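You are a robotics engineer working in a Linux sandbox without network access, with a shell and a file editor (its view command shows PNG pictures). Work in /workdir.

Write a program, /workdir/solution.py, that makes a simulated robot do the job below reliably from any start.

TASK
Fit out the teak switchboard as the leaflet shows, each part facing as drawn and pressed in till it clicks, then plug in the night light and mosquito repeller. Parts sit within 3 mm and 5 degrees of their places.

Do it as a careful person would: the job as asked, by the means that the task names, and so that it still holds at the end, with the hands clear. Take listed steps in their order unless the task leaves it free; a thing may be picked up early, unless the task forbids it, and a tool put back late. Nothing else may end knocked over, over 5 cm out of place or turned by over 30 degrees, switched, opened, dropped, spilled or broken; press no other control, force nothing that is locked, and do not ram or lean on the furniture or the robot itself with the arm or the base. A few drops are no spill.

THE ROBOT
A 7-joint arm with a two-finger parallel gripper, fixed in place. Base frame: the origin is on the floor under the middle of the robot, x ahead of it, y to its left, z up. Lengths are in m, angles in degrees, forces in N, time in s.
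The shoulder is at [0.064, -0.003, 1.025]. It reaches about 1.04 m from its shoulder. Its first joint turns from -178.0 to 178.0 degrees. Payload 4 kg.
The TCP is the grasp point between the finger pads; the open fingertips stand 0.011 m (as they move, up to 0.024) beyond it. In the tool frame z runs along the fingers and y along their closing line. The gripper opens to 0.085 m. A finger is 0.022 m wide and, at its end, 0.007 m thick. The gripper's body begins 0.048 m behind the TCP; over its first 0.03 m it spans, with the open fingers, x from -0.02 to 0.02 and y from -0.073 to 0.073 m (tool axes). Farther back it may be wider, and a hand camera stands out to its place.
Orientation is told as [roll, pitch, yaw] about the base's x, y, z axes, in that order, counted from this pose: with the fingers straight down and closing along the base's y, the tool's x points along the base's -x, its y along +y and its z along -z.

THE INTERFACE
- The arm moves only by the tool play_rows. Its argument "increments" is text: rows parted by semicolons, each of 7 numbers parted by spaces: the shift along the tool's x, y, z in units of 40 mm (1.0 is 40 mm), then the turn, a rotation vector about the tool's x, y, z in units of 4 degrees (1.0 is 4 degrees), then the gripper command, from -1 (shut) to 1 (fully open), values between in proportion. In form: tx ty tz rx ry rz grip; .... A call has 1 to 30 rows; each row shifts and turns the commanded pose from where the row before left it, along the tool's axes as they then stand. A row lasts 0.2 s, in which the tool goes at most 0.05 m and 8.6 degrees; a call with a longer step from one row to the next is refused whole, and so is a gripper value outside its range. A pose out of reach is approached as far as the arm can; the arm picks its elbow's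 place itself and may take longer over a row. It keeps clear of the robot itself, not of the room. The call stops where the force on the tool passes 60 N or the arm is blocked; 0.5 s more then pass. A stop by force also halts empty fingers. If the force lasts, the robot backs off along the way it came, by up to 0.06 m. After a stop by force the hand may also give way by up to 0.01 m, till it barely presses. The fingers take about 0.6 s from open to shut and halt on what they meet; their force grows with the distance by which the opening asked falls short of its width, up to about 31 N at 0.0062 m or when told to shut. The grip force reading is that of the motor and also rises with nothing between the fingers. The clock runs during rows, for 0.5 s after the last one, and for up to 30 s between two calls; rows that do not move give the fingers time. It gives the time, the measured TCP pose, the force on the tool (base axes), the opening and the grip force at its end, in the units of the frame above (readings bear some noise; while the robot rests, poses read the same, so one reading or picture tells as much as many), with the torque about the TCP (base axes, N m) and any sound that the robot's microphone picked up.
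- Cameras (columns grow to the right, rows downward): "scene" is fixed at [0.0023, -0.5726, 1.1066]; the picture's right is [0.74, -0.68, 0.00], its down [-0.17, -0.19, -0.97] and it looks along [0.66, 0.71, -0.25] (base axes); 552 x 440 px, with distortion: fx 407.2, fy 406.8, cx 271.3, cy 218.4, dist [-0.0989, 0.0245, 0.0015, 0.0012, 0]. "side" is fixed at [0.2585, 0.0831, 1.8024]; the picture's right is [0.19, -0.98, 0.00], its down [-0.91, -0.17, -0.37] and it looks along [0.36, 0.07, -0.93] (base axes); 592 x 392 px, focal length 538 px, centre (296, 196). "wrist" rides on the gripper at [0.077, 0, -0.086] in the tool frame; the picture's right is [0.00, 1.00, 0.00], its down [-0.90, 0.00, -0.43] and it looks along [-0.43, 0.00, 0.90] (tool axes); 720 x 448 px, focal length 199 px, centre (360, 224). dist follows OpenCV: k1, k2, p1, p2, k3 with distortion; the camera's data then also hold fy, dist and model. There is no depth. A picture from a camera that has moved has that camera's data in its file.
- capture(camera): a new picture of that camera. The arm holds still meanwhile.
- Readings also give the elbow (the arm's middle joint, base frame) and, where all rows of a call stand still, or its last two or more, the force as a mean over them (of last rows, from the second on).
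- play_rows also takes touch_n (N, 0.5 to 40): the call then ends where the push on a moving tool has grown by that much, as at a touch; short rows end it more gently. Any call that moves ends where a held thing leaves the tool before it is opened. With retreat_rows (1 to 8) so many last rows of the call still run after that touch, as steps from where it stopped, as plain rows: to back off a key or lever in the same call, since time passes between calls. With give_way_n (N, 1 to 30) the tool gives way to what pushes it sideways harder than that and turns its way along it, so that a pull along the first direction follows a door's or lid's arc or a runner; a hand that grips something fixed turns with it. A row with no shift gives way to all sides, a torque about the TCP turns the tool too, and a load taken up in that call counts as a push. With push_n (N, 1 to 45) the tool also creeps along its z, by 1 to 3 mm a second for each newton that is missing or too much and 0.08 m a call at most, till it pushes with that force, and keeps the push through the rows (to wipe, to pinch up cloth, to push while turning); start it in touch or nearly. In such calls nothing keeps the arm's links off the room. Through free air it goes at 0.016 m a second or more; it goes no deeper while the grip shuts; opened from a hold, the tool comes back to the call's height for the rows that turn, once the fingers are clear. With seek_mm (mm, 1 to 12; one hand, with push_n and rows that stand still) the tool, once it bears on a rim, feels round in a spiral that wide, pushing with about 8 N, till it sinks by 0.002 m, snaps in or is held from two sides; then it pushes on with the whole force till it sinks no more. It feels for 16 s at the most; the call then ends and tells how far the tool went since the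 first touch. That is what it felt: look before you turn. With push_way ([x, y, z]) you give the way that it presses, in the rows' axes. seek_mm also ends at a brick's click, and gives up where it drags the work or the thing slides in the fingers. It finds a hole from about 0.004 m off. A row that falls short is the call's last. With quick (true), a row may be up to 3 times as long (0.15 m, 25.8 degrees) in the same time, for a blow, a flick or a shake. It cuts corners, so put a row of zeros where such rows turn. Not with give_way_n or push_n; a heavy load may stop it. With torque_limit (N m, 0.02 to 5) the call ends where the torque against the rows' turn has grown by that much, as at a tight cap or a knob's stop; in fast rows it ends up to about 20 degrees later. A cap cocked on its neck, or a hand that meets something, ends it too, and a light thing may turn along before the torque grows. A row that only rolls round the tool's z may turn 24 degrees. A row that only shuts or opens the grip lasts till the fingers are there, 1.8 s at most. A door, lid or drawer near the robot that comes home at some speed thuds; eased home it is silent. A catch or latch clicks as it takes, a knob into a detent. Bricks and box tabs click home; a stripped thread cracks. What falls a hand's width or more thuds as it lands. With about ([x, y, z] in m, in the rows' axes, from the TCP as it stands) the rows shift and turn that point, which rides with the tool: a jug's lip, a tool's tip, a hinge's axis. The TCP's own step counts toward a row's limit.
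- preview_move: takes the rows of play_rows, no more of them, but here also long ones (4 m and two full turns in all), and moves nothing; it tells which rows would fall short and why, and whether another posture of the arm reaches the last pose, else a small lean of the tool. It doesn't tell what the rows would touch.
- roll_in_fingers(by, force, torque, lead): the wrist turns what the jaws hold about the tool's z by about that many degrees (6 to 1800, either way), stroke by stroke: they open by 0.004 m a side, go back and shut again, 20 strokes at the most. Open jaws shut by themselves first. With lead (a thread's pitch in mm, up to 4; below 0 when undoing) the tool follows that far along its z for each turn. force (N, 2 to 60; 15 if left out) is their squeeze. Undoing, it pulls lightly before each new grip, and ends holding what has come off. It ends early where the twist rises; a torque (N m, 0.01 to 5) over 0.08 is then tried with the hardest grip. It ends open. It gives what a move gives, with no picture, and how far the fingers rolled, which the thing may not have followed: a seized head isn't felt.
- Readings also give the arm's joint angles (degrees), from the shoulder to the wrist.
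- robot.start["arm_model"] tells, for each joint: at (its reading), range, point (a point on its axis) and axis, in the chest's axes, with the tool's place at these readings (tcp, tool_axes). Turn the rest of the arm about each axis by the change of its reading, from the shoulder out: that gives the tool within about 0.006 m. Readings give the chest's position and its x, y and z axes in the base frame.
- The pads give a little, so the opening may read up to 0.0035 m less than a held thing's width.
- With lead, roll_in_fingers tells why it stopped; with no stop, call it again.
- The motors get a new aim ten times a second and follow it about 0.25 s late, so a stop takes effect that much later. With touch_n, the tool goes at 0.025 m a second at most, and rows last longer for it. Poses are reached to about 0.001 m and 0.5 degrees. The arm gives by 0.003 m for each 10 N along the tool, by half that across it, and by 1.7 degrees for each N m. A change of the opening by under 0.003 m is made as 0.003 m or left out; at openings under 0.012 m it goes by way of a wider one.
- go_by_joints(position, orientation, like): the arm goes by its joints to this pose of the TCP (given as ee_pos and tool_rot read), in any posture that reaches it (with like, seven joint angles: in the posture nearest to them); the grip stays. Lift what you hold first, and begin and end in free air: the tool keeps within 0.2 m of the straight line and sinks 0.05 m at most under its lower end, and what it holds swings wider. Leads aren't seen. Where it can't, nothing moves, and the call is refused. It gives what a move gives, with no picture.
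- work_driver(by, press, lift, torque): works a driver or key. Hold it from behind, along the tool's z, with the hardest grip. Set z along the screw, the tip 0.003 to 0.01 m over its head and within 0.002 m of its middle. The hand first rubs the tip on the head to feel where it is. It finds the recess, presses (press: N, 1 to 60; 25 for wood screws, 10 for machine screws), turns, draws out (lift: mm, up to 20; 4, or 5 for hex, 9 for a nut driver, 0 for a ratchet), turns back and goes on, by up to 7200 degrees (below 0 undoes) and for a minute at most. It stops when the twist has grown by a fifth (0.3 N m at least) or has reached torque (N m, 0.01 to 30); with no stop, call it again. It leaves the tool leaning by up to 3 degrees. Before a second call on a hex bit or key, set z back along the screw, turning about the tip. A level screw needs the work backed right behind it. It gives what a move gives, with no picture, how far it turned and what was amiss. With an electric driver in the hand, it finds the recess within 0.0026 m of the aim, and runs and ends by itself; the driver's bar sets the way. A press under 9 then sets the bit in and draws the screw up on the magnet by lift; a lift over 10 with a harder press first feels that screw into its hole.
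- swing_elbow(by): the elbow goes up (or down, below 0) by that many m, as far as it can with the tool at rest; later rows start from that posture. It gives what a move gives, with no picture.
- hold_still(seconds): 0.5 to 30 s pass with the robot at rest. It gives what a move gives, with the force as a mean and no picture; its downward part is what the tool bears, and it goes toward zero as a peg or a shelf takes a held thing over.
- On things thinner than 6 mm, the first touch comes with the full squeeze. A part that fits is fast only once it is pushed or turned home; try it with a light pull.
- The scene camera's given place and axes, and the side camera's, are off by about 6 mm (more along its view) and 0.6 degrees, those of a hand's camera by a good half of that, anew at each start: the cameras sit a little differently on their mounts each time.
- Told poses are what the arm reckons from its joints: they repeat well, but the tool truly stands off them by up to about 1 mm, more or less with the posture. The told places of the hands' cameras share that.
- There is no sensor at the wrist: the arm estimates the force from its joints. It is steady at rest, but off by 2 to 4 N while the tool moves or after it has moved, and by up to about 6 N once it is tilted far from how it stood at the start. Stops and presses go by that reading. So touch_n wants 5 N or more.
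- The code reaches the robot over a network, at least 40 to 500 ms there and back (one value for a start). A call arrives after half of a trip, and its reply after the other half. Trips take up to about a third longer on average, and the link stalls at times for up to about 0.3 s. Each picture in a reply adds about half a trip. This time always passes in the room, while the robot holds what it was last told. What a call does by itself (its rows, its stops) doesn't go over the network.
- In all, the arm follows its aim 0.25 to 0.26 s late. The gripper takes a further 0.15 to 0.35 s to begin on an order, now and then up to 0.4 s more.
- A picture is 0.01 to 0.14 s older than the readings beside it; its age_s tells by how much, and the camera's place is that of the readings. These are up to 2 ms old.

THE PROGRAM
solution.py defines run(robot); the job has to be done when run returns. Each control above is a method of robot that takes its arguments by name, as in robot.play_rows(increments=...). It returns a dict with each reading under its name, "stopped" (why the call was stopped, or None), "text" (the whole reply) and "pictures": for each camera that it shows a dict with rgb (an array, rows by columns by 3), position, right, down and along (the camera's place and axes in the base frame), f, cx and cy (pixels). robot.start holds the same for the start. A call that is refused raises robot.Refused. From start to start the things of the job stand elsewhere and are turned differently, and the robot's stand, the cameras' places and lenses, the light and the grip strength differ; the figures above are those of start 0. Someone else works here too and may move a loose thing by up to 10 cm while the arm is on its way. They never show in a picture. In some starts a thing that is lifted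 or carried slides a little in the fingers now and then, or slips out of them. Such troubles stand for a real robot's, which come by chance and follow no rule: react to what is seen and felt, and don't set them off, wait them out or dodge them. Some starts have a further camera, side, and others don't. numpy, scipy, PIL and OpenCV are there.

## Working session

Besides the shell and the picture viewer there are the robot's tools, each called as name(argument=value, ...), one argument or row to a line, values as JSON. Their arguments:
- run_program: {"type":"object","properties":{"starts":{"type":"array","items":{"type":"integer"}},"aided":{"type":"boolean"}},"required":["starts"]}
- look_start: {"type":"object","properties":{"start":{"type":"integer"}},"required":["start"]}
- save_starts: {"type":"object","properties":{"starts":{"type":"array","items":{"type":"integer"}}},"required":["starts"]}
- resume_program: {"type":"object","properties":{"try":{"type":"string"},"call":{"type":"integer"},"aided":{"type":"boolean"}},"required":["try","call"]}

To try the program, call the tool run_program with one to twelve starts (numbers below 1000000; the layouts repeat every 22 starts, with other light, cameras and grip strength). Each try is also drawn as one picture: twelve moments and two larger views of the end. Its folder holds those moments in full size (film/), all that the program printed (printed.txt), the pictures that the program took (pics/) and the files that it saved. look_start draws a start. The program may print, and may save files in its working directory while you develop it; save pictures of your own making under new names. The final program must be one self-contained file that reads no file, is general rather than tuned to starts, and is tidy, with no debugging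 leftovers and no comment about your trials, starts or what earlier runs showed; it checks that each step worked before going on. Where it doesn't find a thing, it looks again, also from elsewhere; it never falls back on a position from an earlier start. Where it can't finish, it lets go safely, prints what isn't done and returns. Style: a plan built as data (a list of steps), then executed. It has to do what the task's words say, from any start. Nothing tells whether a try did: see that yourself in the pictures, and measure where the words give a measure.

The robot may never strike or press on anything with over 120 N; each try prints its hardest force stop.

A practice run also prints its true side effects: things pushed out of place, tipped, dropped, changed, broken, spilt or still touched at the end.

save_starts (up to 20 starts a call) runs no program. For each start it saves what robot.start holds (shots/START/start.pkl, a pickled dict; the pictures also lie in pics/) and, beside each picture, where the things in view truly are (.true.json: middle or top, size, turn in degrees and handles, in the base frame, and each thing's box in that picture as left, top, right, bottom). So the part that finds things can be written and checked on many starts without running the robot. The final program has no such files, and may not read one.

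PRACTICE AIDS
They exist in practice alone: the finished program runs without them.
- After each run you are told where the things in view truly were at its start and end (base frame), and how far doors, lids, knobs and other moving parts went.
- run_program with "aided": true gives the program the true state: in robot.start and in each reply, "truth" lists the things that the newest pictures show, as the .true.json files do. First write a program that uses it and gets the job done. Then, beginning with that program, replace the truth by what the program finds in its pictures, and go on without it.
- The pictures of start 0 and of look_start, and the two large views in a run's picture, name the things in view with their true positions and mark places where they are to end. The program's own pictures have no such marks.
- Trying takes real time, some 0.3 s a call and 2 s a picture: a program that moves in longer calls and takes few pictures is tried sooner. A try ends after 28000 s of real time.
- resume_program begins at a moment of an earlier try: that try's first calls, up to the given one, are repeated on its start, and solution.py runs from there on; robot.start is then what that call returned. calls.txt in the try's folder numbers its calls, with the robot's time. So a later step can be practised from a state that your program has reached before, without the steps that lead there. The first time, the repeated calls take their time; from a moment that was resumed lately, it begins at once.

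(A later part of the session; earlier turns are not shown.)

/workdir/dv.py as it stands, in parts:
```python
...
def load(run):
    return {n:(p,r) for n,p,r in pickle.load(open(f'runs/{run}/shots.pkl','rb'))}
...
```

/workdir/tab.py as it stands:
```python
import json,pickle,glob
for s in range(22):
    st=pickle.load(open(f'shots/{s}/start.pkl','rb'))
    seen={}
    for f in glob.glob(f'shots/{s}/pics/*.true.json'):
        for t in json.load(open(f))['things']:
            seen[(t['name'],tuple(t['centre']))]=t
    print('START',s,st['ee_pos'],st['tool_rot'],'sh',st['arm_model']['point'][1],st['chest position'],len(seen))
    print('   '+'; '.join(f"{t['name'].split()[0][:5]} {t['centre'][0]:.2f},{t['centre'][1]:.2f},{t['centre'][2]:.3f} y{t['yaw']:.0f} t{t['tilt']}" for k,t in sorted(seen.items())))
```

```bash
cd /workdir; cat lib.py dv.py; cat dev_ins.py dev_collect.py; python3 tab.py | head -150
```

```text
import glob,pickle,time,sys,json
import dv
for f in sorted(glob.glob('/workdir/src/[0-9]*.py')): exec(compile(open(f).read(),f,'exec'))
np.set_printoptions(suppress=True,linewidth=170)
NAME={'rocker module':'rocker','fuse module':'fuse module','indicator module':'indicator','fan regulator module':'fan regulator','two-pin module':'two-pin socket','three-pin module':'three-pin socket','cover frame':'cover frame','porcelain fuse carrier':'fuse carrier','regulator cap':'regulator cap','night light':'night light','mosquito repeller':'mosquito repeller'}
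MOUNT=pose([0.077,0,-0.086],np.c_[[0,1,0],[-0.9021,0,-0.4314],[-0.4314,0,0.9021]])
CAM0=Camera()
def views_of(run):
    S=dv.load(run); V={}
    for n,(p,r) in S.items():
        if 'dist' in p: continue
        v=View(CAM0,p,np.eye(4),r.get('opening',0.085)); V[n]=View(CAM0,p,r.get('tool',v.told@inverse(MOUNT)),r.get('opening',0.085))
    return V,dv.truths(S)
import os,copy
def setup(run):
    V,T=views_of(run); fr=[t for t in T if t['name']=='cover frame'][0]
    B=pose(fr['centre'],turn(Z,fr['yaw']))@pose([0,0.13,0.03]); case=Thing('case',CASE,B)
    cv=[v for n,v in V.items() if n.startswith('case') or n.startswith('sv')]
    cam=copy.copy(CAM0); cam.balance(cv,[case,Thing('bench',BENCH,B)])
    for v in cv: v.correct(cam)
    f=f'runs/{run}/cal.pkl'
    if not os.path.exists(f):
        case,H=calibrate(case,cv,[],0.791); pickle.dump((case.pose,H),open(f,'wb'))
    B,H=pickle.load(open(f,'rb')); case=case.at(B); cam.mount=H; cam.doubt=1.2
    known=[case,*fixtures(B),Thing('cover frame',MODELS['cover frame'],B@pose([0,-0.13,-0.036]))]
    for v in V.values(): v.correct(cam)
    return V,T,known,H
def overlay(v,things,others=(),centre=None,half=60,sc=3):
    if centre is None: M=np.array([[sc,0,0],[0,sc,0.]]); size=tuple(int(x) for x in v.size*sc)
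    else: u=v.project(centre); M=np.array([[sc,0,sc*(half-u[0])],[0,sc,sc*(half-u[1])]]); size=(int(2*half*sc),)*2
    im=cv2.warpAffine(v.rgb,M,size,flags=cv2.INTER_CUBIC).clip(0,255).astype('u1')
    for t in things:
        for q in outline(t,v,[o for o in [*things,*others] if o is not t])[1]@M[:,:2].T+M[:,2]: cv2.circle(im,(int(round(q[0])),int(round(q[1]))),1 if sc>2.5 else 0,(0,255,255),-1)
    return im
def tw(T): return (to_twist(T)*[1e3,1e3,1e3,57.3,57.3,57.3]).round(2)
ALL=['rocker']*4+[n for n in MODELS if n not in('rocker','cover frame')]
import pickle,numpy as np,cv2
def load(run):
    return {n:(p,r) for n,p,r in pickle.load(open(f'runs/{run}/shots.pkl','rb'))}
def proj(p,P):
    d=np.asarray(P)-p['position']; z=d@p['along']
    return np.stack([d@p['right']/z*p['f']+p['cx'],d@p['down']/z*p['f']+p['cy']],-1)
def crop(p,P,half=60,sc=3):
    u,v=proj(p,P); M=np.array([[sc,0,sc*(half-u)],[0,sc,sc*(half-v)]])
    return cv2.warpAffine(p['rgb'],M,(2*half*sc,2*half*sc),flags=cv2.INTER_CUBIC)
def grid(ims,cols,out='v/a.png'):
    h=max(i.shape[0] for i in ims); w=max(i.shape[1] for i in ims)
    W=np.zeros((h*((len(ims)+cols-1)//cols),w*cols,3),np.uint8)
    for k,i in enumerate(ims): W[(k//cols)*h:(k//cols)*h+i.shape[0],(k%cols)*w:(k%cols)*w+i.shape[1]]=i
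    cv2.imwrite(out,W[...,::-1])
def look(p,P,half=0.04,n=230):
    "virtual camera aimed at P"
    P=np.asarray(P,float); d=P-p['position']; D=np.linalg.norm(d); a=d/D
    r=np.cross(a,[0,0,1.]); r=r/np.linalg.norm(r) if np.linalg.norm(r)>.05 else p['right']-a*(p['right']@a); r/=np.linalg.norm(r); dn=np.cross(a,r)
    t=(np.arange(n)-n/2)/(n/2)*half
    Q=P+t[None,:,None]*r+t[:,None,None]*dn
    uv=proj(p,Q).astype('f')
    return cv2.remap(p['rgb'],uv[...,0],uv[...,1],cv2.INTER_CUBIC)
def truths(S):
    T={}
    for n,(p,r) in S.items():
        for t in r.get('truth',[]): T[(t['name'],round(t['centre'][0],2),round(t['centre'][1],2))]=t
    return list(T.values())
def target(S,n):
    p,r=S[n]; c=[t for t in truths(S) if t['name'].startswith(n.split('_')[0].rstrip('0123456789'))]
    q=p['position']+p['along']*0.12
    return min(c,key=lambda t:np.linalg.norm(np.array(t['centre'])-q))
def ortho(p,o,ex,ey,w,h,res):
    U,V=np.meshgrid(np.arange(-w,w,res),np.arange(h,-h,-res))
    uv=proj(p,np.asarray(o)+U[...,None]*np.asarray(ex)+V[...,None]*np.asarray(ey)).astype('f')
    return cv2.remap(p['rgb'],uv[...,0],uv[...,1],cv2.INTER_CUBIC)
import pickle
def run(robot):
    arm=Arm(robot); shots=[]
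    def cap(n):
        r=robot.capture(camera='wrist'); shots.append((n,r['pictures']['wrist'],dict(truth=r['truth'],tool=arm.tool,opening=arm.opening))); return r['truth']
    def go(T):
        arm.swing(T,arm.kinematics.solve(T)); arm.rest()
    go(pose([0.50,0.10,1.08],aim(11,12))); tr=cap('top')+robot.start['truth']
    fr=[t for t in tr if t['name']=='cover frame'][0]
    B=pose(fr['centre'],turn(Z,fr['yaw']))@pose([0,0.13,0.03])
    rk=[t for t in tr if t['name']=='rocker module' and t['tilt']==0][0]
    P=pose(rk['centre'],turn(Z,rk['yaw']))
    G=pose([0,0,0.002+fingertip(0.045)],aim(180))
    go(shifted(P@G,Z*0.12)); arm.open_to(0.065); arm.glide(shifted(P@G,Z*0.02)); arm.settle(P@G); arm.open_to(0)
    print(arm.reading['text'])
    arm.glide(shifted(P@G,Z*0.13)); cap('held')
    S=B@pose([SLOT_X[2]*MM,0,0])@G
    go(shifted(S,Z*0.10))
    def log(tag):
        r=arm.reading; d=apply(inverse(B),arm.tool[:3,3])-apply(inverse(B),S[:3,3])
        print(tag,(d*1e3).round(1),r['stopped'],np.round(B[:3,:3].T@arm.force,1),r['wrist_torque'],r['opening'],[k for k in r if 'sound' in k or 'hear' in k], r.get('sound'))
    for dx,dy in [(0,0),(1,0),(-1,0),(2,0),(-2,0),(3,0),(0,1),(0,-1),(0,2),(0,-2),(0,3),(1.5,1.5)]:
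        T=shifted(S,B[:3,:3]@[dx*MM,dy*MM,0])
        arm.settle(shifted(T,Z*0.024)); 
        if (dx,dy)==(0,0): cap('hover')
        arm.glide(shifted(T,Z*0.009),step=2*MM,touch_n=10); log(f'{dx},{dy}')
        arm.glide(shifted(arm.tool,Z*0.02),step=5*MM)
    arm.settle(shifted(S,Z*0.024)); cap('hover2')
    arm.glide(shifted(S,Z*0.009),step=2*MM,touch_n=10); log('in')
    for n in (8,15,25,35):
        arm.glide(shifted(arm.tool,-Z*0.04),step=2*MM,touch_n=n); log(f'press{n}'); print(arm.reading['text'])
    arm.open_to(0.06); arm.glide(shifted(S,Z*0.06)); print([t for t in cap('after') if 'rocker' in t['name']])
    pickle.dump(shots,open('shots.pkl','wb'))
import pickle
def run(robot):
    arm=Arm(robot); shots=[]
    def cap(n):
        r=robot.capture(camera='wrist'); shots.append((n,r['pictures']['wrist'],dict(truth=r['truth'],tool=arm.tool,opening=arm.opening)))
    def go(T,direct=False):
        q=arm.kinematics.solve(T)
        if q is None: print('no ik',T[:3,3]); return False
        if direct: arm.glide(T,rest=2)
        else: arm.swing(T,q); arm.rest()
        if apart(T,arm.tool)[0]>0.002: print('off',apart(T,arm.tool),np.degrees(q).round(),arm.reading['joint angles'],arm.reading['stopped'])
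        return True
    go(pose([0.50,0.10,1.08],aim(11,12))); cap('top')
    fr=[t for t in robot.start['truth']+shots[0][2]['truth'] if t['name']=='cover frame'][0]
    B=pose(fr['centre'],turn(Z,fr['yaw']))@pose([0,0.13,0.03])
    def cam_at(x,y,z,h,l):
        R=aim(h,l); return B@pose(np.array([x,y,z])-R@[0.077,0,-0.086],R)
    for i,(x,h,l) in enumerate([(0.0,90,22),(0.02,0,0),(0.06,0,-25),(-0.02,180,0),(-0.06,180,-25)]):
        go(cam_at(x,0,0.15 if l>=0 else 0.10,h,l)); cap(f'case{i}')
    k=0
    for y,xs in [(0.0,[-0.36,-0.18,0.18,0.36]),(-0.16,[0.36,0.18,0,-0.18,-0.36])]:
        for x in xs:
            for l in (12,22,32):
                if go(cam_at(x,y,0.18,90,l),k>0): cap(f'sv{k}'); k+=1; break
    pickle.dump(shots,open('shots.pkl','wb'))
START 0 [0.3234, 0.3273, 1.0092] [0.1, -0.1, -0.1] sh [0.0641, -0.0034, 0.0] [-0.0001, 0.0001, 1.0248] 14
   cover 0.59,0.14,0.761 y-90 t0; fan 0.57,0.51,0.770 y-96 t0; fuse 0.70,0.40,0.758 y-46 t85; indic 0.67,0.34,0.758 y64 t85; mosqu 0.83,-0.27,0.767 y14 t90; night 0.76,-0.10,0.782 y-90 t0; porce 0.74,0.52,0.758 y1 t102; regul 0.60,-0.28,0.756 y-176 t0; rocke 0.53,-0.13,0.758 y-148 t90; rocke 0.58,0.41,0.767 y-90 t0; rocke 0.63,0.47,0.758 y129 t90; rocke 0.69,-0.17,0.758 y134 t90; three 0.48,-0.02,0.757 y102 t79; two-p 0.63,-0.08,0.758 y7 t85
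START 1 [0.3548, 0.308, 1.0189] [0.1, 0.1, -0.1] sh [0.0639, -0.0037, 0.0] [-0.0002, -0.0001, 1.0247] 16
   cover 0.54,0.19,0.761 y-90 t0; fan 0.64,0.56,0.770 y-87 t0; fuse 0.60,0.40,0.758 y59 t85; indic 0.77,0.28,0.758 y73 t85; mosqu 0.66,-0.18,0.767 y-73 t90; night 0.45,0.03,0.749 y156 t83; porce 0.70,0.40,0.758 y90 t102; regul 0.55,-0.14,0.756 y-156 t0; rocke 0.51,0.55,0.758 y-69 t90; rocke 0.52,-0.26,0.754 y-86 t81; rocke 0.61,0.47,0.758 y123 t90; rocke 0.66,-0.08,0.758 y7 t90; switc 0.65,0.19,0.749 y-90 t0; teak 0.67,0.19,0.769 y-90 t0; three 0.60,-0.04,0.765 y-94 t0; two-p 0.66,-0.02,0.758 y-8 t85
START 2 [0.5023, -0.2239, 1.0004] [-0.1, 0.0, 0.2] sh [0.0597, -0.0054, 0.0] [0.0001, 0.0, 1.0248] 16
   cover 0.44,0.14,0.761 y-90 t0; fan 0.42,0.51,0.770 y20 t0; fuse 0.64,0.23,0.758 y147 t85; indic 0.54,0.40,0.758 y-111 t85; mosqu 0.64,-0.25,0.767 y-31 t90; night 0.63,-0.05,0.761 y143 t83; porce 0.62,0.46,0.758 y112 t102; regul 0.53,-0.21,0.756 y-27 t0; rocke 0.45,0.40,0.758 y-81 t90; rocke 0.48,-0.28,0.758 y-52 t90; rocke 0.53,-0.11,0.758 y-116 t90; rocke 0.53,0.34,0.758 y102 t90; switc 0.55,0.14,0.749 y-90 t0; teak 0.57,0.14,0.769 y-90 t0; three 0.36,-0.07,0.760 y-54 t17; two-p 0.45,-0.08,0.758 y-27 t85
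START 3 [0.4847, 0.2455, 1.0374] [0.0, 0.0, 0.0] sh [0.0614, -0.0052, 0.0] [0.0002, -0.0001, 1.0247] 16
   cover 0.49,0.09,0.761 y-90 t0; fan 0.50,0.42,0.770 y166 t0; fuse 0.61,0.47,0.758 y108 t85; indic 0.51,0.30,0.758 y42 t85; mosqu 0.69,-0.29,0.767 y-82 t90; night 0.66,-0.11,0.761 y-4 t83; porce 0.71,0.32,0.758 y47 t102; regul 0.45,-0.26,0.756 y-33 t0; rocke 0.41,-0.17,0.752 y-180 t75; rocke 0.55,-0.23,0.758 y-25 t90; rocke 0.55,0.49,0.758 y-177 t90; rocke 0.58,0.37,0.758 y63 t90; switc 0.60,0.09,0.749 y-90 t0; teak 0.62,0.09,0.769 y-90 t0; three 0.58,-0.14,0.765 y134 t0; two-p 0.52,-0.11,0.758 y10 t85
START 4 [0.4619, 0.2863, 1.036] [0.0, 0.0, 0.0] sh [0.0625, -0.0047, 0.0] [0.0001, 0.0001, 1.0247] 16
   cover 0.54,0.09,0.761 y-90 t0; fan 0.53,0.40,0.770 y73 t0; fuse 0.62,0.38,0.758 y-13 t85; indic 0.80,0.13,0.758 y48 t85; mosqu 0.66,-0.23,0.767 y156 t90; night 0.71,-0.15,0.782 y-90 t0; porce 0.77,0.23,0.758 y-159 t102; regul 0.58,-0.33,0.756 y-50 t0; rocke 0.46,-0.31,0.754 y-169 t101; rocke 0.48,-0.18,0.758 y-44 t90; rocke 0.54,0.34,0.758 y-118 t90; rocke 0.65,0.44,0.758 y78 t90; switc 0.65,0.09,0.749 y-90 t0; teak 0.67,0.09,0.769 y-90 t0; three 0.65,-0.13,0.765 y-5 t0; two-p 0.46,-0.04,0.752 y-180 t81
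START 5 [0.3518, -0.2961, 1.0522] [0.0, -0.2, 0.0] sh [0.0563, -0.0039, 0.0] [0.0, -0.0, 1.025] 14
   cover 0.59,0.04,0.761 y-90 t0; fan 0.57,0.41,0.770 y-40 t0; fuse 0.83,0.04,0.758 y29 t85; indic 0.59,0.28,0.758 y-180 t85; mosqu 0.80,-0.37,0.767 y125 t90; night 0.76,-0.20,0.782 y-90 t0; porce 0.75,0.39,0.758 y139 t102; regul 0.68,-0.37,0.756 y103 t0; rocke 0.50,-0.21,0.754 y-172 t175; rocke 0.64,0.43,0.758 y-140 t90; rocke 0.69,0.28,0.758 y157 t90; rocke 0.70,-0.30,0.758 y-112 t90; three 0.67,-0.20,0.765 y-90 t0; two-p 0.51,-0.14,0.753 y163 t93
START 6 [0.5179, -0.1642, 1.0399] [0.0, 0.0, 0.0] sh [0.0605, -0.0053, 0.0] [-0.0, -0.0, 1.0248] 16
   cover 0.54,0.09,0.761 y-90 t0; fan 0.59,0.30,0.770 y-34 t0; fuse 0.59,0.09,0.758 y-3 t85; indic 0.59,0.47,0.758 y-167 t85; mosqu 0.70,-0.30,0.767 y-117 t90; night 0.66,-0.18,0.761 y-88 t83; porce 0.68,0.29,0.758 y70 t102; regul 0.62,-0.24,0.756 y-5 t0; rocke 0.53,0.36,0.767 y-90 t0; rocke 0.56,-0.18,0.758 y39 t90; rocke 0.63,-0.33,0.758 y-174 t90; rocke 0.64,0.40,0.758 y27 t90; switc 0.65,0.09,0.749 y-90 t0; teak 0.67,0.09,0.769 y-90 t0; three 0.44,-0.15,0.757 y89 t79; two-p 0.47,-0.07,0.754 y-171 t103
START 7 [0.2609, 0.3784, 1.0468] [0.0, 0.0, 0.0] sh [0.0647, -0.0026, 0.0] [-0.0001, -0.0001, 1.025] 14
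   cover 0.59,0.14,0.761 y-90 t0; fan 0.58,0.49,0.770 y-90 t0; fuse 0.69,0.36,0.758 y-4 t85; indic 0.65,0.54,0.758 y126 t85; mosqu 0.83,-0.21,0.767 y-40 t90; night 0.76,-0.10,0.782 y-90 t0; porce 0.70,0.43,0.758 y-175 t102; regul 0.51,0.09,0.748 y76 t90; rocke 0.56,0.35,0.758 y-9 t90; rocke 0.61,-0.13,0.758 y6 t90; rocke 0.67,0.47,0.767 y0 t0; rocke 0.68,-0.15,0.758 y146 t90; three 0.69,-0.07,0.765 y41 t0; two-p 0.50,-0.02,0.750 y170 t65
START 8 [0.2103, 0.4084, 1.0189] [-0.1, -0.1, 0.1] sh [0.065, -0.002, 0.0] [-0.0001, 0.0002, 1.0247] 14
   cover 0.49,0.27,0.761 y-45 t0; fan 0.34,0.49,0.770 y55 t0; fuse 0.40,0.53,0.758 y-120 t85; indic 0.38,0.43,0.758 y-67 t85; mosqu 0.85,0.09,0.767 y14 t90; night 0.59,0.04,0.749 y-135 t83; porce 0.43,0.63,0.758 y-111 t102; regul 0.76,-0.07,0.756 y147 t0; rocke 0.27,0.56,0.758 y-119 t90; rocke 0.32,0.59,0.758 y-115 t90; rocke 0.68,0.07,0.767 y-45 t0; rocke 0.73,0.03,0.758 y-138 t90; three 0.73,0.17,0.765 y77 t0; two-p 0.64,0.11,0.765 y-45 t0
START 9 [0.4778, -0.2589, 1.0038] [0.0, 0.0, 0.0] sh [0.0587, -0.0052, 0.0] [-0.0001, 0.0002, 1.025] 16
   cover 0.54,0.04,0.761 y-90 t0; fan 0.56,0.38,0.770 y26 t0; fuse 0.51,0.44,0.758 y82 t85; indic 0.77,0.11,0.758 y-33 t85; mosqu 0.74,-0.37,0.767 y132 t90; night 0.71,-0.20,0.782 y-90 t0; porce 0.74,0.35,0.758 y76 t102; regul 0.48,-0.29,0.756 y-173 t0; rocke 0.53,-0.23,0.767 y-90 t0; rocke 0.53,0.32,0.767 y-90 t0; rocke 0.63,-0.33,0.758 y152 t90; rocke 0.66,0.43,0.758 y82 t90; switc 0.65,0.04,0.749 y-90 t0; teak 0.67,0.04,0.769 y-90 t0; three 0.59,-0.17,0.765 y-47 t0; two-p 0.46,-0.15,0.751 y177 t64
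START 10 [0.4549, 0.0686, 1.0933] [0.1, 0.0, 0.1] sh [0.057, -0.0045, 0.0] [0.0002, 0.0001, 1.0247] 16
   cover 0.49,0.09,0.761 y-90 t0; fan 0.60,0.30,0.770 y-93 t0; fuse 0.56,0.38,0.758 y-82 t85; indic 0.51,0.32,0.758 y79 t85; mosqu 0.74,-0.26,0.767 y54 t90; night 0.66,-0.15,0.782 y-90 t0; porce 0.62,0.44,0.758 y-110 t102; regul 0.56,-0.32,0.756 y110 t0; rocke 0.40,-0.03,0.754 y-177 t175; rocke 0.47,0.47,0.758 y150 t90; rocke 0.48,-0.31,0.758 y37 t90; rocke 0.55,0.44,0.758 y-152 t90; switc 0.60,0.09,0.749 y-90 t0; teak 0.62,0.09,0.769 y-90 t0; three 0.52,-0.15,0.765 y-94 t0; two-p 0.45,-0.17,0.758 y59 t85
START 11 [0.3827, 0.1939, 1.0959] [0.1, 0.0, 0.0] sh [0.06, -0.0054, 0.0] [-0.0001, -0.0, 1.0249] 16
   cover 0.49,0.14,0.761 y-90 t0; fan 0.49,0.47,0.770 y-90 t0; fuse 0.73,0.18,0.758 y-64 t85; indic 0.48,0.35,0.766 y-90 t0; mosqu 0.62,-0.34,0.756 y-91 t90; night 0.66,-0.10,0.782 y-90 t0; porce 0.62,0.55,0.758 y44 t102; regul 0.48,-0.26,0.756 y-177 t0; rocke 0.41,0.12,0.754 y-166 t96; rocke 0.48,-0.14,0.767 y-90 t0; rocke 0.50,0.53,0.758 y-79 t90; rocke 0.58,0.39,0.758 y-148 t90; switc 0.60,0.14,0.749 y-90 t0; teak 0.62,0.14,0.769 y-90 t0; three 0.55,-0.11,0.765 y80 t0; two-p 0.48,-0.07,0.765 y-90 t0
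START 12 [0.4595, -0.0144, 1.0763] [0.0, -0.1, 0.0] sh [0.0644, 0.0031, 0.0] [0.0001, -0.0001, 1.0249] 16
   cover 0.59,0.09,0.761 y-90 t0; fan 0.66,0.46,0.770 y-178 t0; fuse 0.65,0.33,0.758 y8 t85; indic 0.58,0.30,0.766 y-90 t0; mosqu 0.73,-0.33,0.767 y-154 t90; night 0.51,-0.07,0.755 y180 t105; porce 0.72,0.31,0.758 y-151 t102; regul 0.61,-0.37,0.748 y-176 t87; rocke 0.52,-0.02,0.756 y-169 t100; rocke 0.58,-0.18,0.767 y-90 t0; rocke 0.58,0.36,0.767 y-90 t0; rocke 0.69,0.39,0.758 y128 t90; switc 0.70,0.09,0.749 y-90 t0; teak 0.72,0.09,0.769 y-90 t0; three 0.69,-0.15,0.765 y-106 t0; two-p 0.60,-0.12,0.758 y132 t85
START 13 [0.3118, 0.3249, 1.0752] [0.0, 0.0, 0.0] sh [0.0642, -0.0034, 0.0] [-0.0001, -0.0001, 1.0248] 14
   cover 0.54,0.04,0.761 y-90 t0; fan 0.54,0.37,0.770 y-161 t0; fuse 0.59,0.26,0.758 y-160 t85; indic 0.53,0.26,0.766 y-90 t0; mosqu 0.70,-0.37,0.767 y-46 t90; night 0.47,-0.22,0.756 y180 t108; porce 0.66,0.34,0.758 y-51 t102; regul 0.62,-0.35,0.756 y-46 t0; rocke 0.46,-0.28,0.754 y180 t67; rocke 0.53,0.32,0.767 y-90 t0; rocke 0.55,-0.20,0.758 y43 t90; rocke 0.64,0.40,0.758 y84 t90; three 0.62,-0.20,0.765 y-90 t0; two-p 0.46,-0.08,0.753 y170 t114
START 14 [0.3913, 0.2416, 1.1089] [0.0, 0.0, 0.0] sh [0.0626, -0.0047, 0.0] [-0.0001, -0.0001, 1.0248] 16
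   cover 0.49,0.14,0.761 y-90 t0; fan 0.47,0.44,0.770 y-153 t0; fuse 0.53,0.54,0.758 y162 t85; indic 0.74,0.13,0.758 y41 t85; mosqu 0.74,-0.19,0.767 y-86 t90; night 0.66,-0.10,0.782 y-90 t0; porce 0.63,0.48,0.758 y14 t102; regul 0.56,-0.26,0.756 y21 t0; rocke 0.43,-0.13,0.758 y158 t90; rocke 0.46,-0.29,0.758 y156 t90; rocke 0.48,0.34,0.758 y-20 t90; rocke 0.57,0.47,0.767 y0 t0; switc 0.60,0.14,0.749 y-90 t0; teak 0.62,0.14,0.769 y-90 t0; three 0.57,-0.10,0.765 y-90 t0; two-p 0.43,-0.07,0.758 y-94 t85
START 15 [0.444, -0.086, 1.0637] [0.0, 0.0, 0.0] sh [0.0608, -0.0053, 0.0] [0.0002, -0.0001, 1.0249] 16
   cover 0.49,0.19,0.761 y-90 t0; fan 0.51,0.55,0.770 y-125 t0; fuse 0.58,0.46,0.758 y120 t85; indic 0.51,0.39,0.758 y-156 t85; mosqu 0.71,-0.14,0.767 y-24 t90; night 0.66,-0.06,0.782 y-90 t0; porce 0.74,0.35,0.758 y-58 t102; regul 0.55,-0.24,0.756 y108 t0; rocke 0.46,0.46,0.758 y115 t90; rocke 0.53,-0.19,0.758 y-82 t90; rocke 0.57,0.52,0.767 y0 t0; rocke 0.67,0.00,0.758 y-72 t90; switc 0.60,0.19,0.749 y-90 t0; teak 0.62,0.19,0.769 y-90 t0; three 0.51,-0.07,0.765 y-84 t0; two-p 0.41,0.00,0.752 y180 t78
START 16 [0.2544, 0.3828, 1.0374] [0.0, 0.0, 0.0] sh [0.0648, -0.0025, 0.0] [0.0001, 0.0001, 1.025] 14
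   cover 0.44,0.19,0.761 y-90 t0; fan 0.43,0.54,0.770 y-90 t0; fuse 0.66,0.26,0.758 y60 t85; indic 0.43,0.41,0.766 y-90 t0; mosqu 0.58,-0.18,0.773 y160 t5; night 0.61,-0.06,0.782 y-90 t0; porce 0.57,0.58,0.758 y31 t102; regul 0.44,-0.13,0.756 y159 t0; rocke 0.46,-0.02,0.758 y118 t90; rocke 0.48,-0.11,0.758 y-24 t90; rocke 0.48,0.53,0.758 y180 t90; rocke 0.50,0.47,0.758 y-84 t90; three 0.36,0.03,0.760 y-34 t18; two-p 0.35,-0.05,0.746 y176 t85
START 17 [0.4561, -0.0685, 1.0815] [0.0, 0.0, 0.0] sh [0.0612, -0.0052, 0.0] [0.0002, -0.0, 1.0248] 16
   cover 0.54,0.04,0.761 y-90 t0; fan 0.56,0.41,0.770 y150 t0; fuse 0.64,0.29,0.758 y94 t85; indic 0.66,0.43,0.758 y-114 t85; mosqu 0.66,-0.28,0.767 y158 t90; night 0.71,-0.20,0.782 y-90 t0; porce 0.77,0.23,0.758 y-88 t102; regul 0.49,-0.35,0.756 y-93 t0; rocke 0.52,0.24,0.758 y-137 t90; rocke 0.53,-0.23,0.767 y-90 t0; rocke 0.53,0.32,0.767 y-90 t0; rocke 0.66,-0.36,0.758 y68 t90; switc 0.65,0.04,0.749 y-90 t0; teak 0.67,0.04,0.769 y-90 t0; three 0.57,-0.18,0.765 y-110 t0; two-p 0.46,-0.07,0.753 y165 t90
START 18 [0.4499, -0.0027, 1.0521] [0.0, 0.0, -0.1] sh [0.0644, 0.003, 0.0] [0.0, 0.0001, 1.0247] 16
   cover 0.49,0.04,0.761 y-90 t0; fan 0.48,0.39,0.770 y-90 t0; fuse 0.60,0.29,0.758 y114 t85; indic 0.52,0.24,0.758 y35 t85; mosqu 0.70,-0.35,0.767 y-172 t90; night 0.66,-0.20,0.782 y-90 t0; porce 0.75,0.33,0.758 y141 t102; regul 0.58,-0.36,0.756 y-56 t0; rocke 0.51,0.31,0.758 y-176 t90; rocke 0.55,0.33,0.758 y-3 t90; rocke 0.57,-0.21,0.758 y-174 t90; rocke 0.69,0.02,0.758 y180 t90; switc 0.60,0.04,0.749 y-90 t0; teak 0.62,0.04,0.769 y-90 t0; three 0.43,-0.16,0.765 y-79 t0; two-p 0.41,-0.09,0.753 y-164 t89
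START 19 [0.5128, -0.18, 1.0226] [0.0, -0.1, 0.0] sh [0.0603, -0.0054, 0.0] [0.0, 0.0002, 1.0249] 16
   cover 0.54,0.14,0.761 y-90 t0; fan 0.53,0.53,0.770 y55 t0; fuse 0.65,0.45,0.758 y-65 t85; indic 0.57,0.36,0.758 y10 t85; mosqu 0.77,-0.19,0.767 y-99 t90; night 0.71,-0.10,0.782 y-90 t0; porce 0.78,0.42,0.758 y77 t102; regul 0.60,-0.18,0.756 y26 t0; rocke 0.53,-0.14,0.767 y-90 t0; rocke 0.57,0.46,0.758 y-124 t90; rocke 0.61,0.36,0.758 y180 t90; rocke 0.66,-0.28,0.758 y-14 t90; switc 0.65,0.14,0.749 y-90 t0; teak 0.67,0.14,0.769 y-90 t0; three 0.44,-0.14,0.757 y101 t79; two-p 0.62,-0.10,0.758 y66 t85
START 20 [0.2836, 0.3617, 1.081] [0.0, 0.0, -0.1] sh [0.0646, -0.0028, 0.0] [-0.0001, -0.0001, 1.0247] 14
   cover 0.54,0.14,0.761 y-90 t0; fan 0.55,0.49,0.770 y-123 t0; fuse 0.63,0.36,0.758 y-75 t85; indic 0.59,0.18,0.758 y-172 t85; mosqu 0.79,0.05,0.767 y71 t90; night 0.71,-0.10,0.782 y-90 t0; porce 0.75,0.45,0.758 y-67 t102; regul 0.49,-0.24,0.756 y-111 t0; rocke 0.46,-0.09,0.752 y180 t75; rocke 0.50,-0.18,0.758 y-87 t90; rocke 0.56,0.40,0.758 y134 t90; rocke 0.78,0.21,0.758 y88 t90; three 0.65,-0.07,0.765 y-63 t0; two-p 0.55,-0.05,0.758 y-175 t85
START 21 [0.388, 0.2166, 1.0602] [-0.1, -0.2, 0.1] sh [0.061, -0.0053, 0.0] [-0.0, -0.0001, 1.0248] 16
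   cover 0.49,0.04,0.761 y-90 t0; fan 0.51,0.39,0.770 y-6 t0; fuse 0.74,0.10,0.758 y-44 t85; indic 0.50,0.23,0.758 y23 t85; mosqu 0.75,-0.32,0.767 y-165 t90; night 0.66,-0.20,0.782 y-90 t0; porce 0.75,0.23,0.758 y-50 t102; regul 0.43,-0.35,0.756 y-124 t0; rocke 0.43,-0.13,0.758 y2 t90; rocke 0.52,0.32,0.758 y96 t90; rocke 0.59,0.28,0.758 y-109 t90; rocke 0.71,0.00,0.758 y-150 t90; switc 0.60,0.04,0.749 y-90 t0; teak 0.62,0.04,0.769 y-90 t0; three 0.58,-0.23,0.765 y-151 t0; two-p 0.50,-0.17,0.758 y-97 t85
```

View /workdir/start0/pics/000_scene.png

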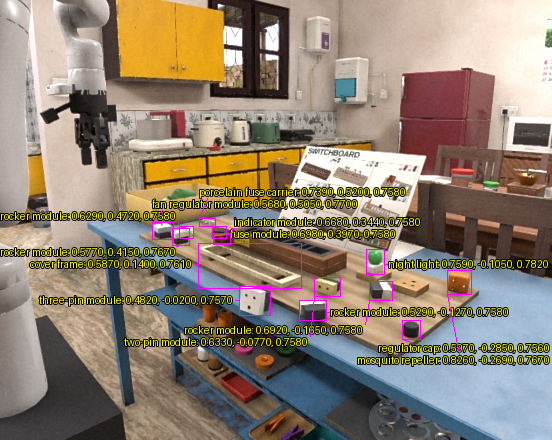

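View /workdir/start0/pics/000_side.png

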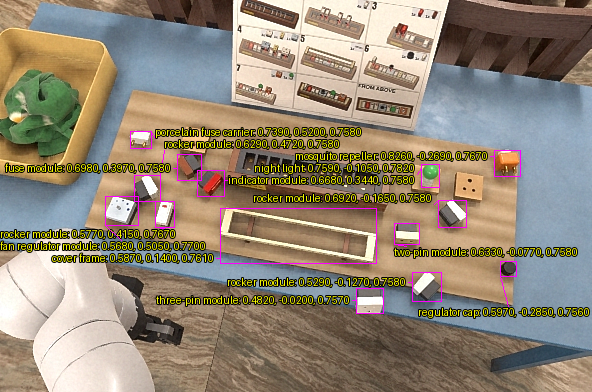

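```bash
cd /workdir; ls runs runs/010*; tail -30 runs/010*/printed.txt | cut -c1-260; head -5 runs/010*/calls.txt | cut -c1-200; cat t9.py; cat gt.py | head -40; python3 - <<'E'
import json
d=json.load(open('shots/1/pics/000_side.true.json')) if __import__('os').path.exists('shots/1/pics/000_side.true.json') else None
print(json.dumps(d)[:1500])
E
```

```text
runs:
003_start1
004_start2
005_start2
006_start11
006_start8
007_start11
008_start11
009_start22
009_start23
009_start24
009_start25
009_start26
009_start27
009_start28
009_start29
009_start30
009_start31
009_start32
010_start22

runs/010_start22:
calls.txt
film
film.png
pics
printed.txt
shots.pkl
solution.py
stopped in row 8: the force on the tool changed by as much as was asked; the commanded pose now lies on the row's line, as far along as the tool got
press25 [ 0.5 -0.4  0.2] stopped in row 14: the force on the tool changed by as much as was asked; the commanded pose now lies on the row's line, as far along as the tool got [ 0.5 -1.4  1.7] [0.04, 0.27, -0.05] 0.0448 [] None
time_s: 164.9
ee_pos: [0.7166, 0.2155, 0.8149]
tool_rot: [-0.1, 0.2, -89.8]
contact_force: [-1.4, -0.5, 1.7]
wrist_torque: [0.04, 0.27, -0.05]
opening: 0.0448
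finger_force: 39.6
joint angles: [17.1, 66.3, -3.1, 36.7, 2.6, 77.1, 71.3]
elbow: [0.4302, 0.1079, 1.1938]
joints allow a turn about the tool's z of: [260.0, -110.0]
chest position: [-0.0001, -0.0, 1.0247]
chest axes: [[1.0, 0.0, 0.0001], [0.0, 1.0, 0.0], [-0.0001, 0.0, 1.0]]
stopped in row 14: the force on the tool changed by as much as was asked; the commanded pose now lies on the row's line, as far along as the tool got
press35 [ 0.4 -0.2  0.2] stopped in row 15: the force on the tool changed by as much as was asked; the commanded pose now lies on the row's line, as far along as the tool got [ 1.4 -2.9  3.4] [0.02, 0.32, -0.03] 0.0448 [] None
time_s: 168.6
ee_pos: [0.7168, 0.2156, 0.8149]
tool_rot: [-0.2, 0.2, -89.8]
contact_force: [-2.9, -1.4, 3.4]
wrist_torque: [0.02, 0.32, -0.03]
opening: 0.0448
finger_force: 39.9
joint angles: [17.1, 66.6, -3.2, 36.2, 2.8, 77.5, 71.2]
elbow: [0.4301, 0.108, 1.1929]
joints allow a turn about the tool's z of: [260.0, -110.0]
chest position: [-0.0002, -0.0001, 1.0247]
chest axes: [[1.0, 0.0, 0.0002], [0.0, 1.0, 0.0001], [-0.0002, -0.0001, 1.0]]
stopped in row 15: the force on the tool changed by as much as was asked; the commanded pose now lies on the row's line, as far along as the tool got
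[{'name': 'rocker module', 'centre': [0.716, 0.216, 0.791], 'size': [0.023, 0.045, 0.04], 'yaw': -90.0, 'tilt': 0, 'foot_top_z': [0.771, 0.812]}, {'name': 'rocker module', 'centre': [0.629, 0.472, 0.758], 'size': [0.023, 0.045, 0.04], 'yaw': 129.0, 'tilt': 90,
1 8.4 s go_by_joints
2 9.5 s hold_still
3 9.7 s capture
4 13.2 s go_by_joints
5 14.4 s hold_still
from lib import *
G=pickle.load(open('gt.pkl','rb'))
run='009_start'+sys.argv[1]
V,T,known,H=setup(run); views=[v for n,v in V.items() if n!='top']; B=known[0].pose
backdrops=[v.render(known,stride=2)[:2] for v in views]; ims=[]
for n,P,g,t in G[run]:
    if not any(n.startswith(a) for a in sys.argv[2:]): continue
    th=Thing(n,MODELS[n],P); c=th.model.solids[0].colour; m=apply(P,th.model.solids[0].middle)
    sp=spots(c,views,backdrops,B,10); d=[round(np.linalg.norm(p-m)*1e3) for p in sp]
    vs=best_views(views,m,4); W=[Window(v,th.model,m,known,0.025) for v in vs]; j=judge(th,W)
    s=search(n,sp[np.argmin(d)],views,known)
    print(n,d,'truth',round(j.evidence*1e4,1),round(j.match,2),'found',s and (round(s.evidence*1e4,1),round(s.match,2),np.round(apart(s.thing.pose,P),3)))
    for v,w in zip(vs,W):
        ims.append(overlay(v,[th],known,th.middle,50,3))
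    for v,w in zip(vs,W):
        e=np.zeros(v.code.shape); e[w.low[1]:w.high[1],w.low[0]:w.high[0]]=w.maps[th.model.colours.index(COLOURS.index(c))]
        v2=copy.copy(v); v2.rgb=np.repeat((128+31*e)[...,None],3,2).astype('f'); ims.append(overlay(v2,[],known,th.middle,50,3))
dv.grid(ims,4)
from lib import *
from multiprocessing import Pool
def one(run):
    V,T,known,H=setup(run); out=[]; views=[v for n,v in V.items() if n!='top']
    for t in T:
        name=NAME.get(t['name'])
        if name in(None,'cover frame'): continue
        c=np.array(t['centre']); vs=best_views(views,c,4)
        wins=[Window(v,MODELS[name],c,known,0.02) for v in vs]
        ok=abs(np.degrees(np.arccos(ANY_TURN[:,2,2]))-t['tilt'])<15; Rs=ANY_TURN[ok]; org=c-Rs@MODELS[name].middle
        sc=sum(w.rough(w.blurred(2*MM),Rs,org,160)[:,0] for w in wins)
        cc=[climb(wins,pose(org[k],Rs[k]),1*MM,8,6) for k in np.argsort(-sc)[:6]]; at=max(cc,key=lambda s:s[1])[0]
        s,lead=face(Thing(name,MODELS[name],at),vs,known,wins); th=s.thing
        d=(th.middle-c)*1e3; tl=np.degrees(np.arccos(th.pose[2,2]))
        good=np.linalg.norm(d)<2.5 and abs(tl-t['tilt'])<7
        if not good: print(run,name,d.round(1),t['tilt'],round(tl),round(s.match,2))
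        out.append((name,th.pose,good,t))
    return run,out
if __name__=='__main__':
    with Pool(2) as p: G=dict(p.map(one,['006_start11','006_start8']+[f'009_start{s}' for s in range(22,33)]))
    pickle.dump(G,open('gt.pkl','wb'))
{"time_s": 0.0, "things": [{"name": "rocker module", "centre": [0.513, 0.546, 0.758], "size": [0.023, 0.045, 0.04], "yaw": -69.0, "tilt": 90, "foot_top_z": [0.747, 0.77], "box": [157, 253, 178, 274]}, {"name": "rocker module", "centre": [0.61, 0.465, 0.758], "size": [0.023, 0.045, 0.04], "yaw": 123.0, "tilt": 90, "foot_top_z": [0.747, 0.77], "box": [165, 207, 186, 226]}, {"name": "rocker module", "centre": [0.655, -0.082, 0.758], "size": [0.023, 0.045, 0.04], "yaw": 7.0, "tilt": 90, "foot_top_z": [0.747, 0.77], "box": [323, 88, 342, 107]}, {"name": "rocker module", "centre": [0.516, -0.261, 0.754], "size": [0.023, 0.045, 0.04], "yaw": -86.0, "tilt": 81, "foot_top_z": [0.732, 0.777], "box": [403, 95, 423, 110]}, {"name": "fuse module", "centre": [0.598, 0.401, 0.758], "size": [0.023, 0.045, 0.036], "yaw": 59.0, "tilt": 85, "foot_top_z": [0.745, 0.771], "box": [190, 197, 206, 216]}, {"name": "indicator module", "centre": [0.768, 0.277, 0.758], "size": [0.023, 0.045, 0.038], "yaw": 73.0, "tilt": 85, "foot_top_z": [0.745, 0.771], "box": [195, 123, 213, 142]}, {"name": "fan regulator module", "centre": [0.636, 0.562, 0.77], "size": [0.047, 0.045, 0.047], "yaw": -87.0, "tilt": 0, "foot_top_z": [0.747, 0.794], "box": [124, 215, 150, 240]}, {"name": "two-pin module", "centre": [0.661, -0.024, 0.758], "size": [0.023, 0.045, 0.036], "yaw": -8.0, "tilt": 85, "foot_top_z": [0.745, 0.771], "box": [306, 97, 324, 116]}, {"name": "three-pin module", "centre": [0.596, -0.042, 0.765], "size": 
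```

```bash
cd /workdir; grep -n -i "snap" runs/010*/printed.txt | head -3 | cut -c1-200; cat runs/010*/calls.txt | tail -12; ls -la --time-style=full-iso runs/010_start22/pics | head -12; cat runs/010_start22/pics/*wrist.json | head -30; cat t11.py; python3 - <<'E'
import pickle
s=pickle.load(open('/workdir/shots/1/start.pkl','rb')); print({k:v for k,v in s.items() if k not in('pictures','text','arm_model')})
E
```

```text
54:heard: snap
64 149.8 s play_rows
65 151.4 s play_rows
66 154.5 s play_rows
67 154.6 s capture
68 157.2 s play_rows
69 159.3 s play_rows
70 161.5 s play_rows
71 164.9 s play_rows
72 168.6 s play_rows
73 170.3 s play_rows
74 171.5 s play_rows
75 171.6 s capture
total 4208
drwxr-xr-x 2 agent agent   4096 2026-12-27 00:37:47.182411258 +0000 .
drwxr-xr-x 4 agent agent   4096 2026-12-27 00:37:52.963278989 +0000 ..
-rw-r--r-- 1 agent agent    277 1970-01-01 00:00:00.000000000 +0000 000_scene.json
-rw-r--r-- 1 agent agent 430113 1970-01-01 00:00:00.000000000 +0000 000_scene.png
-rw-r--r-- 1 agent agent    192 1970-01-01 00:00:00.000000000 +0000 000_side.json
-rw-r--r-- 1 agent agent 376426 1970-01-01 00:00:00.000000000 +0000 000_side.png
-rw-r--r-- 1 agent agent    195 1970-01-01 00:00:00.000000000 +0000 000_wrist.json
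-rw-r--r-- 1 agent agent 583966 1970-01-01 00:00:00.000000000 +0000 000_wrist.png
-rw-r--r-- 1 agent agent    201 1970-01-01 00:00:00.000000000 +0000 004_wrist.json
-rw-r--r-- 1 agent agent 573717 1970-01-01 00:00:00.000000000 +0000 004_wrist.png
-rw-r--r-- 1 agent agent    198 1970-01-01 00:00:00.000000000 +0000 017_wrist.json
{"position": [0.4164, 0.0833, 1.1069], "right": [0.0018, 1.0, 0.0016], "down": [0.9026, -0.0023, 0.4305], "along": [0.4305, 0.0007, -0.9026], "f": 199.0, "cx": 360.0, "cy": 224.0, "age_s": 0.054}{"position": [0.5552, 0.1106, 1.1802], "right": [0.1941, -0.981, 0.0003], "down": [-0.9538, -0.1887, 0.2335], "along": [-0.2289, -0.0457, -0.9723], "f": 199.0, "cx": 360.0, "cy": 224.0, "age_s": 0.035}{"position": [0.5763, 0.4912, 1.0071], "right": [1.0, 0.0022, -0.0021], "down": [0.0029, -0.9016, 0.4326], "along": [-0.0009, -0.4326, -0.9016], "f": 199.0, "cx": 360.0, "cy": 224.0, "age_s": 0.043}{"position": [0.7172, 0.2924, 0.9245], "right": [1.0, -0.0066, -0.0032], "down": [-0.0046, -0.9011, 0.4337], "along": [-0.0057, -0.4337, -0.9011], "f": 199.0, "cx": 360.0, "cy": 224.0, "age_s": 0.032}{"position": [0.7168, 0.2922, 0.9245], "right": [1.0, -0.0058, 0.0001], "down": [-0.0052, -0.9013, 0.4331], "along": [-0.0024, -0.4331, -0.9014], "f": 199.0, "cx": 360.0, "cy": 224.0, "age_s": 0.029}{"position": [0.7165, 0.2923, 0.9606], "right": [1.0, 0.0031, -0.0034], "down": [0.0043, -0.9042, 0.4271], "along": [-0.0017, -0.4271, -0.9042], "f": 199.0, "cx": 360.0, "cy": 224.0, "age_s": 0.047}from lib import *
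M=Model([*CASE.solids,block('mat',400,130,TABLE_Z,MAT_Z)])
for run in ['006_start8','006_start11']+[f'009_start{s}' for s in range(22,33)]:
    V,T=views_of(run); v=V['top']; t=time.time(); B=pickle.load(open(f'runs/{run}/cal.pkl','rb'))[0] if os.path.exists(f'runs/{run}/cal.pkl') else setup(run)[2][0].pose
    c=sweep(CASE,[v],np.arange(0.66,0.92,0.02),6*MM); t1=time.time()-t
    f=find_long(Thing('case',CASE,np.eye(4)),[v],[],c,spread(30,(0.3,0.3,10)))
    print(run,[int(apart(B,x)[0]*1e3) for x in c],f and (tw(inverse(B)@f.pose),outline_share(f,[v],[]),outline_share(fit(f.at(f.pose@pose(rotation=turn(Z,180))),[v],[]),[v],[])),round(t1,1),round(time.time()-t,1))
{'stopped': None, 'time_s': 0.0, 'ee_pos': [0.3548, 0.308, 1.0189], 'tool_rot': [0.1, 0.1, -0.1], 'contact_force': [0.0, 0.0, 0.0], 'wrist_torque': [0.0, 0.0, 0.0], 'opening': 0.0851, 'finger_force': 0.0, 'joint angles': [46.3, 17.7, 0.5, 90.4, -0.3, 72.0, 134.2], 'elbow': [0.1519, 0.089, 1.4261], 'chest position': [-0.0002, -0.0001, 1.0247], 'chest axes': [[1.0, 0.0, 0.0], [0.0, 1.0, 0.0], [0.0, 0.0, 1.0]]}
```

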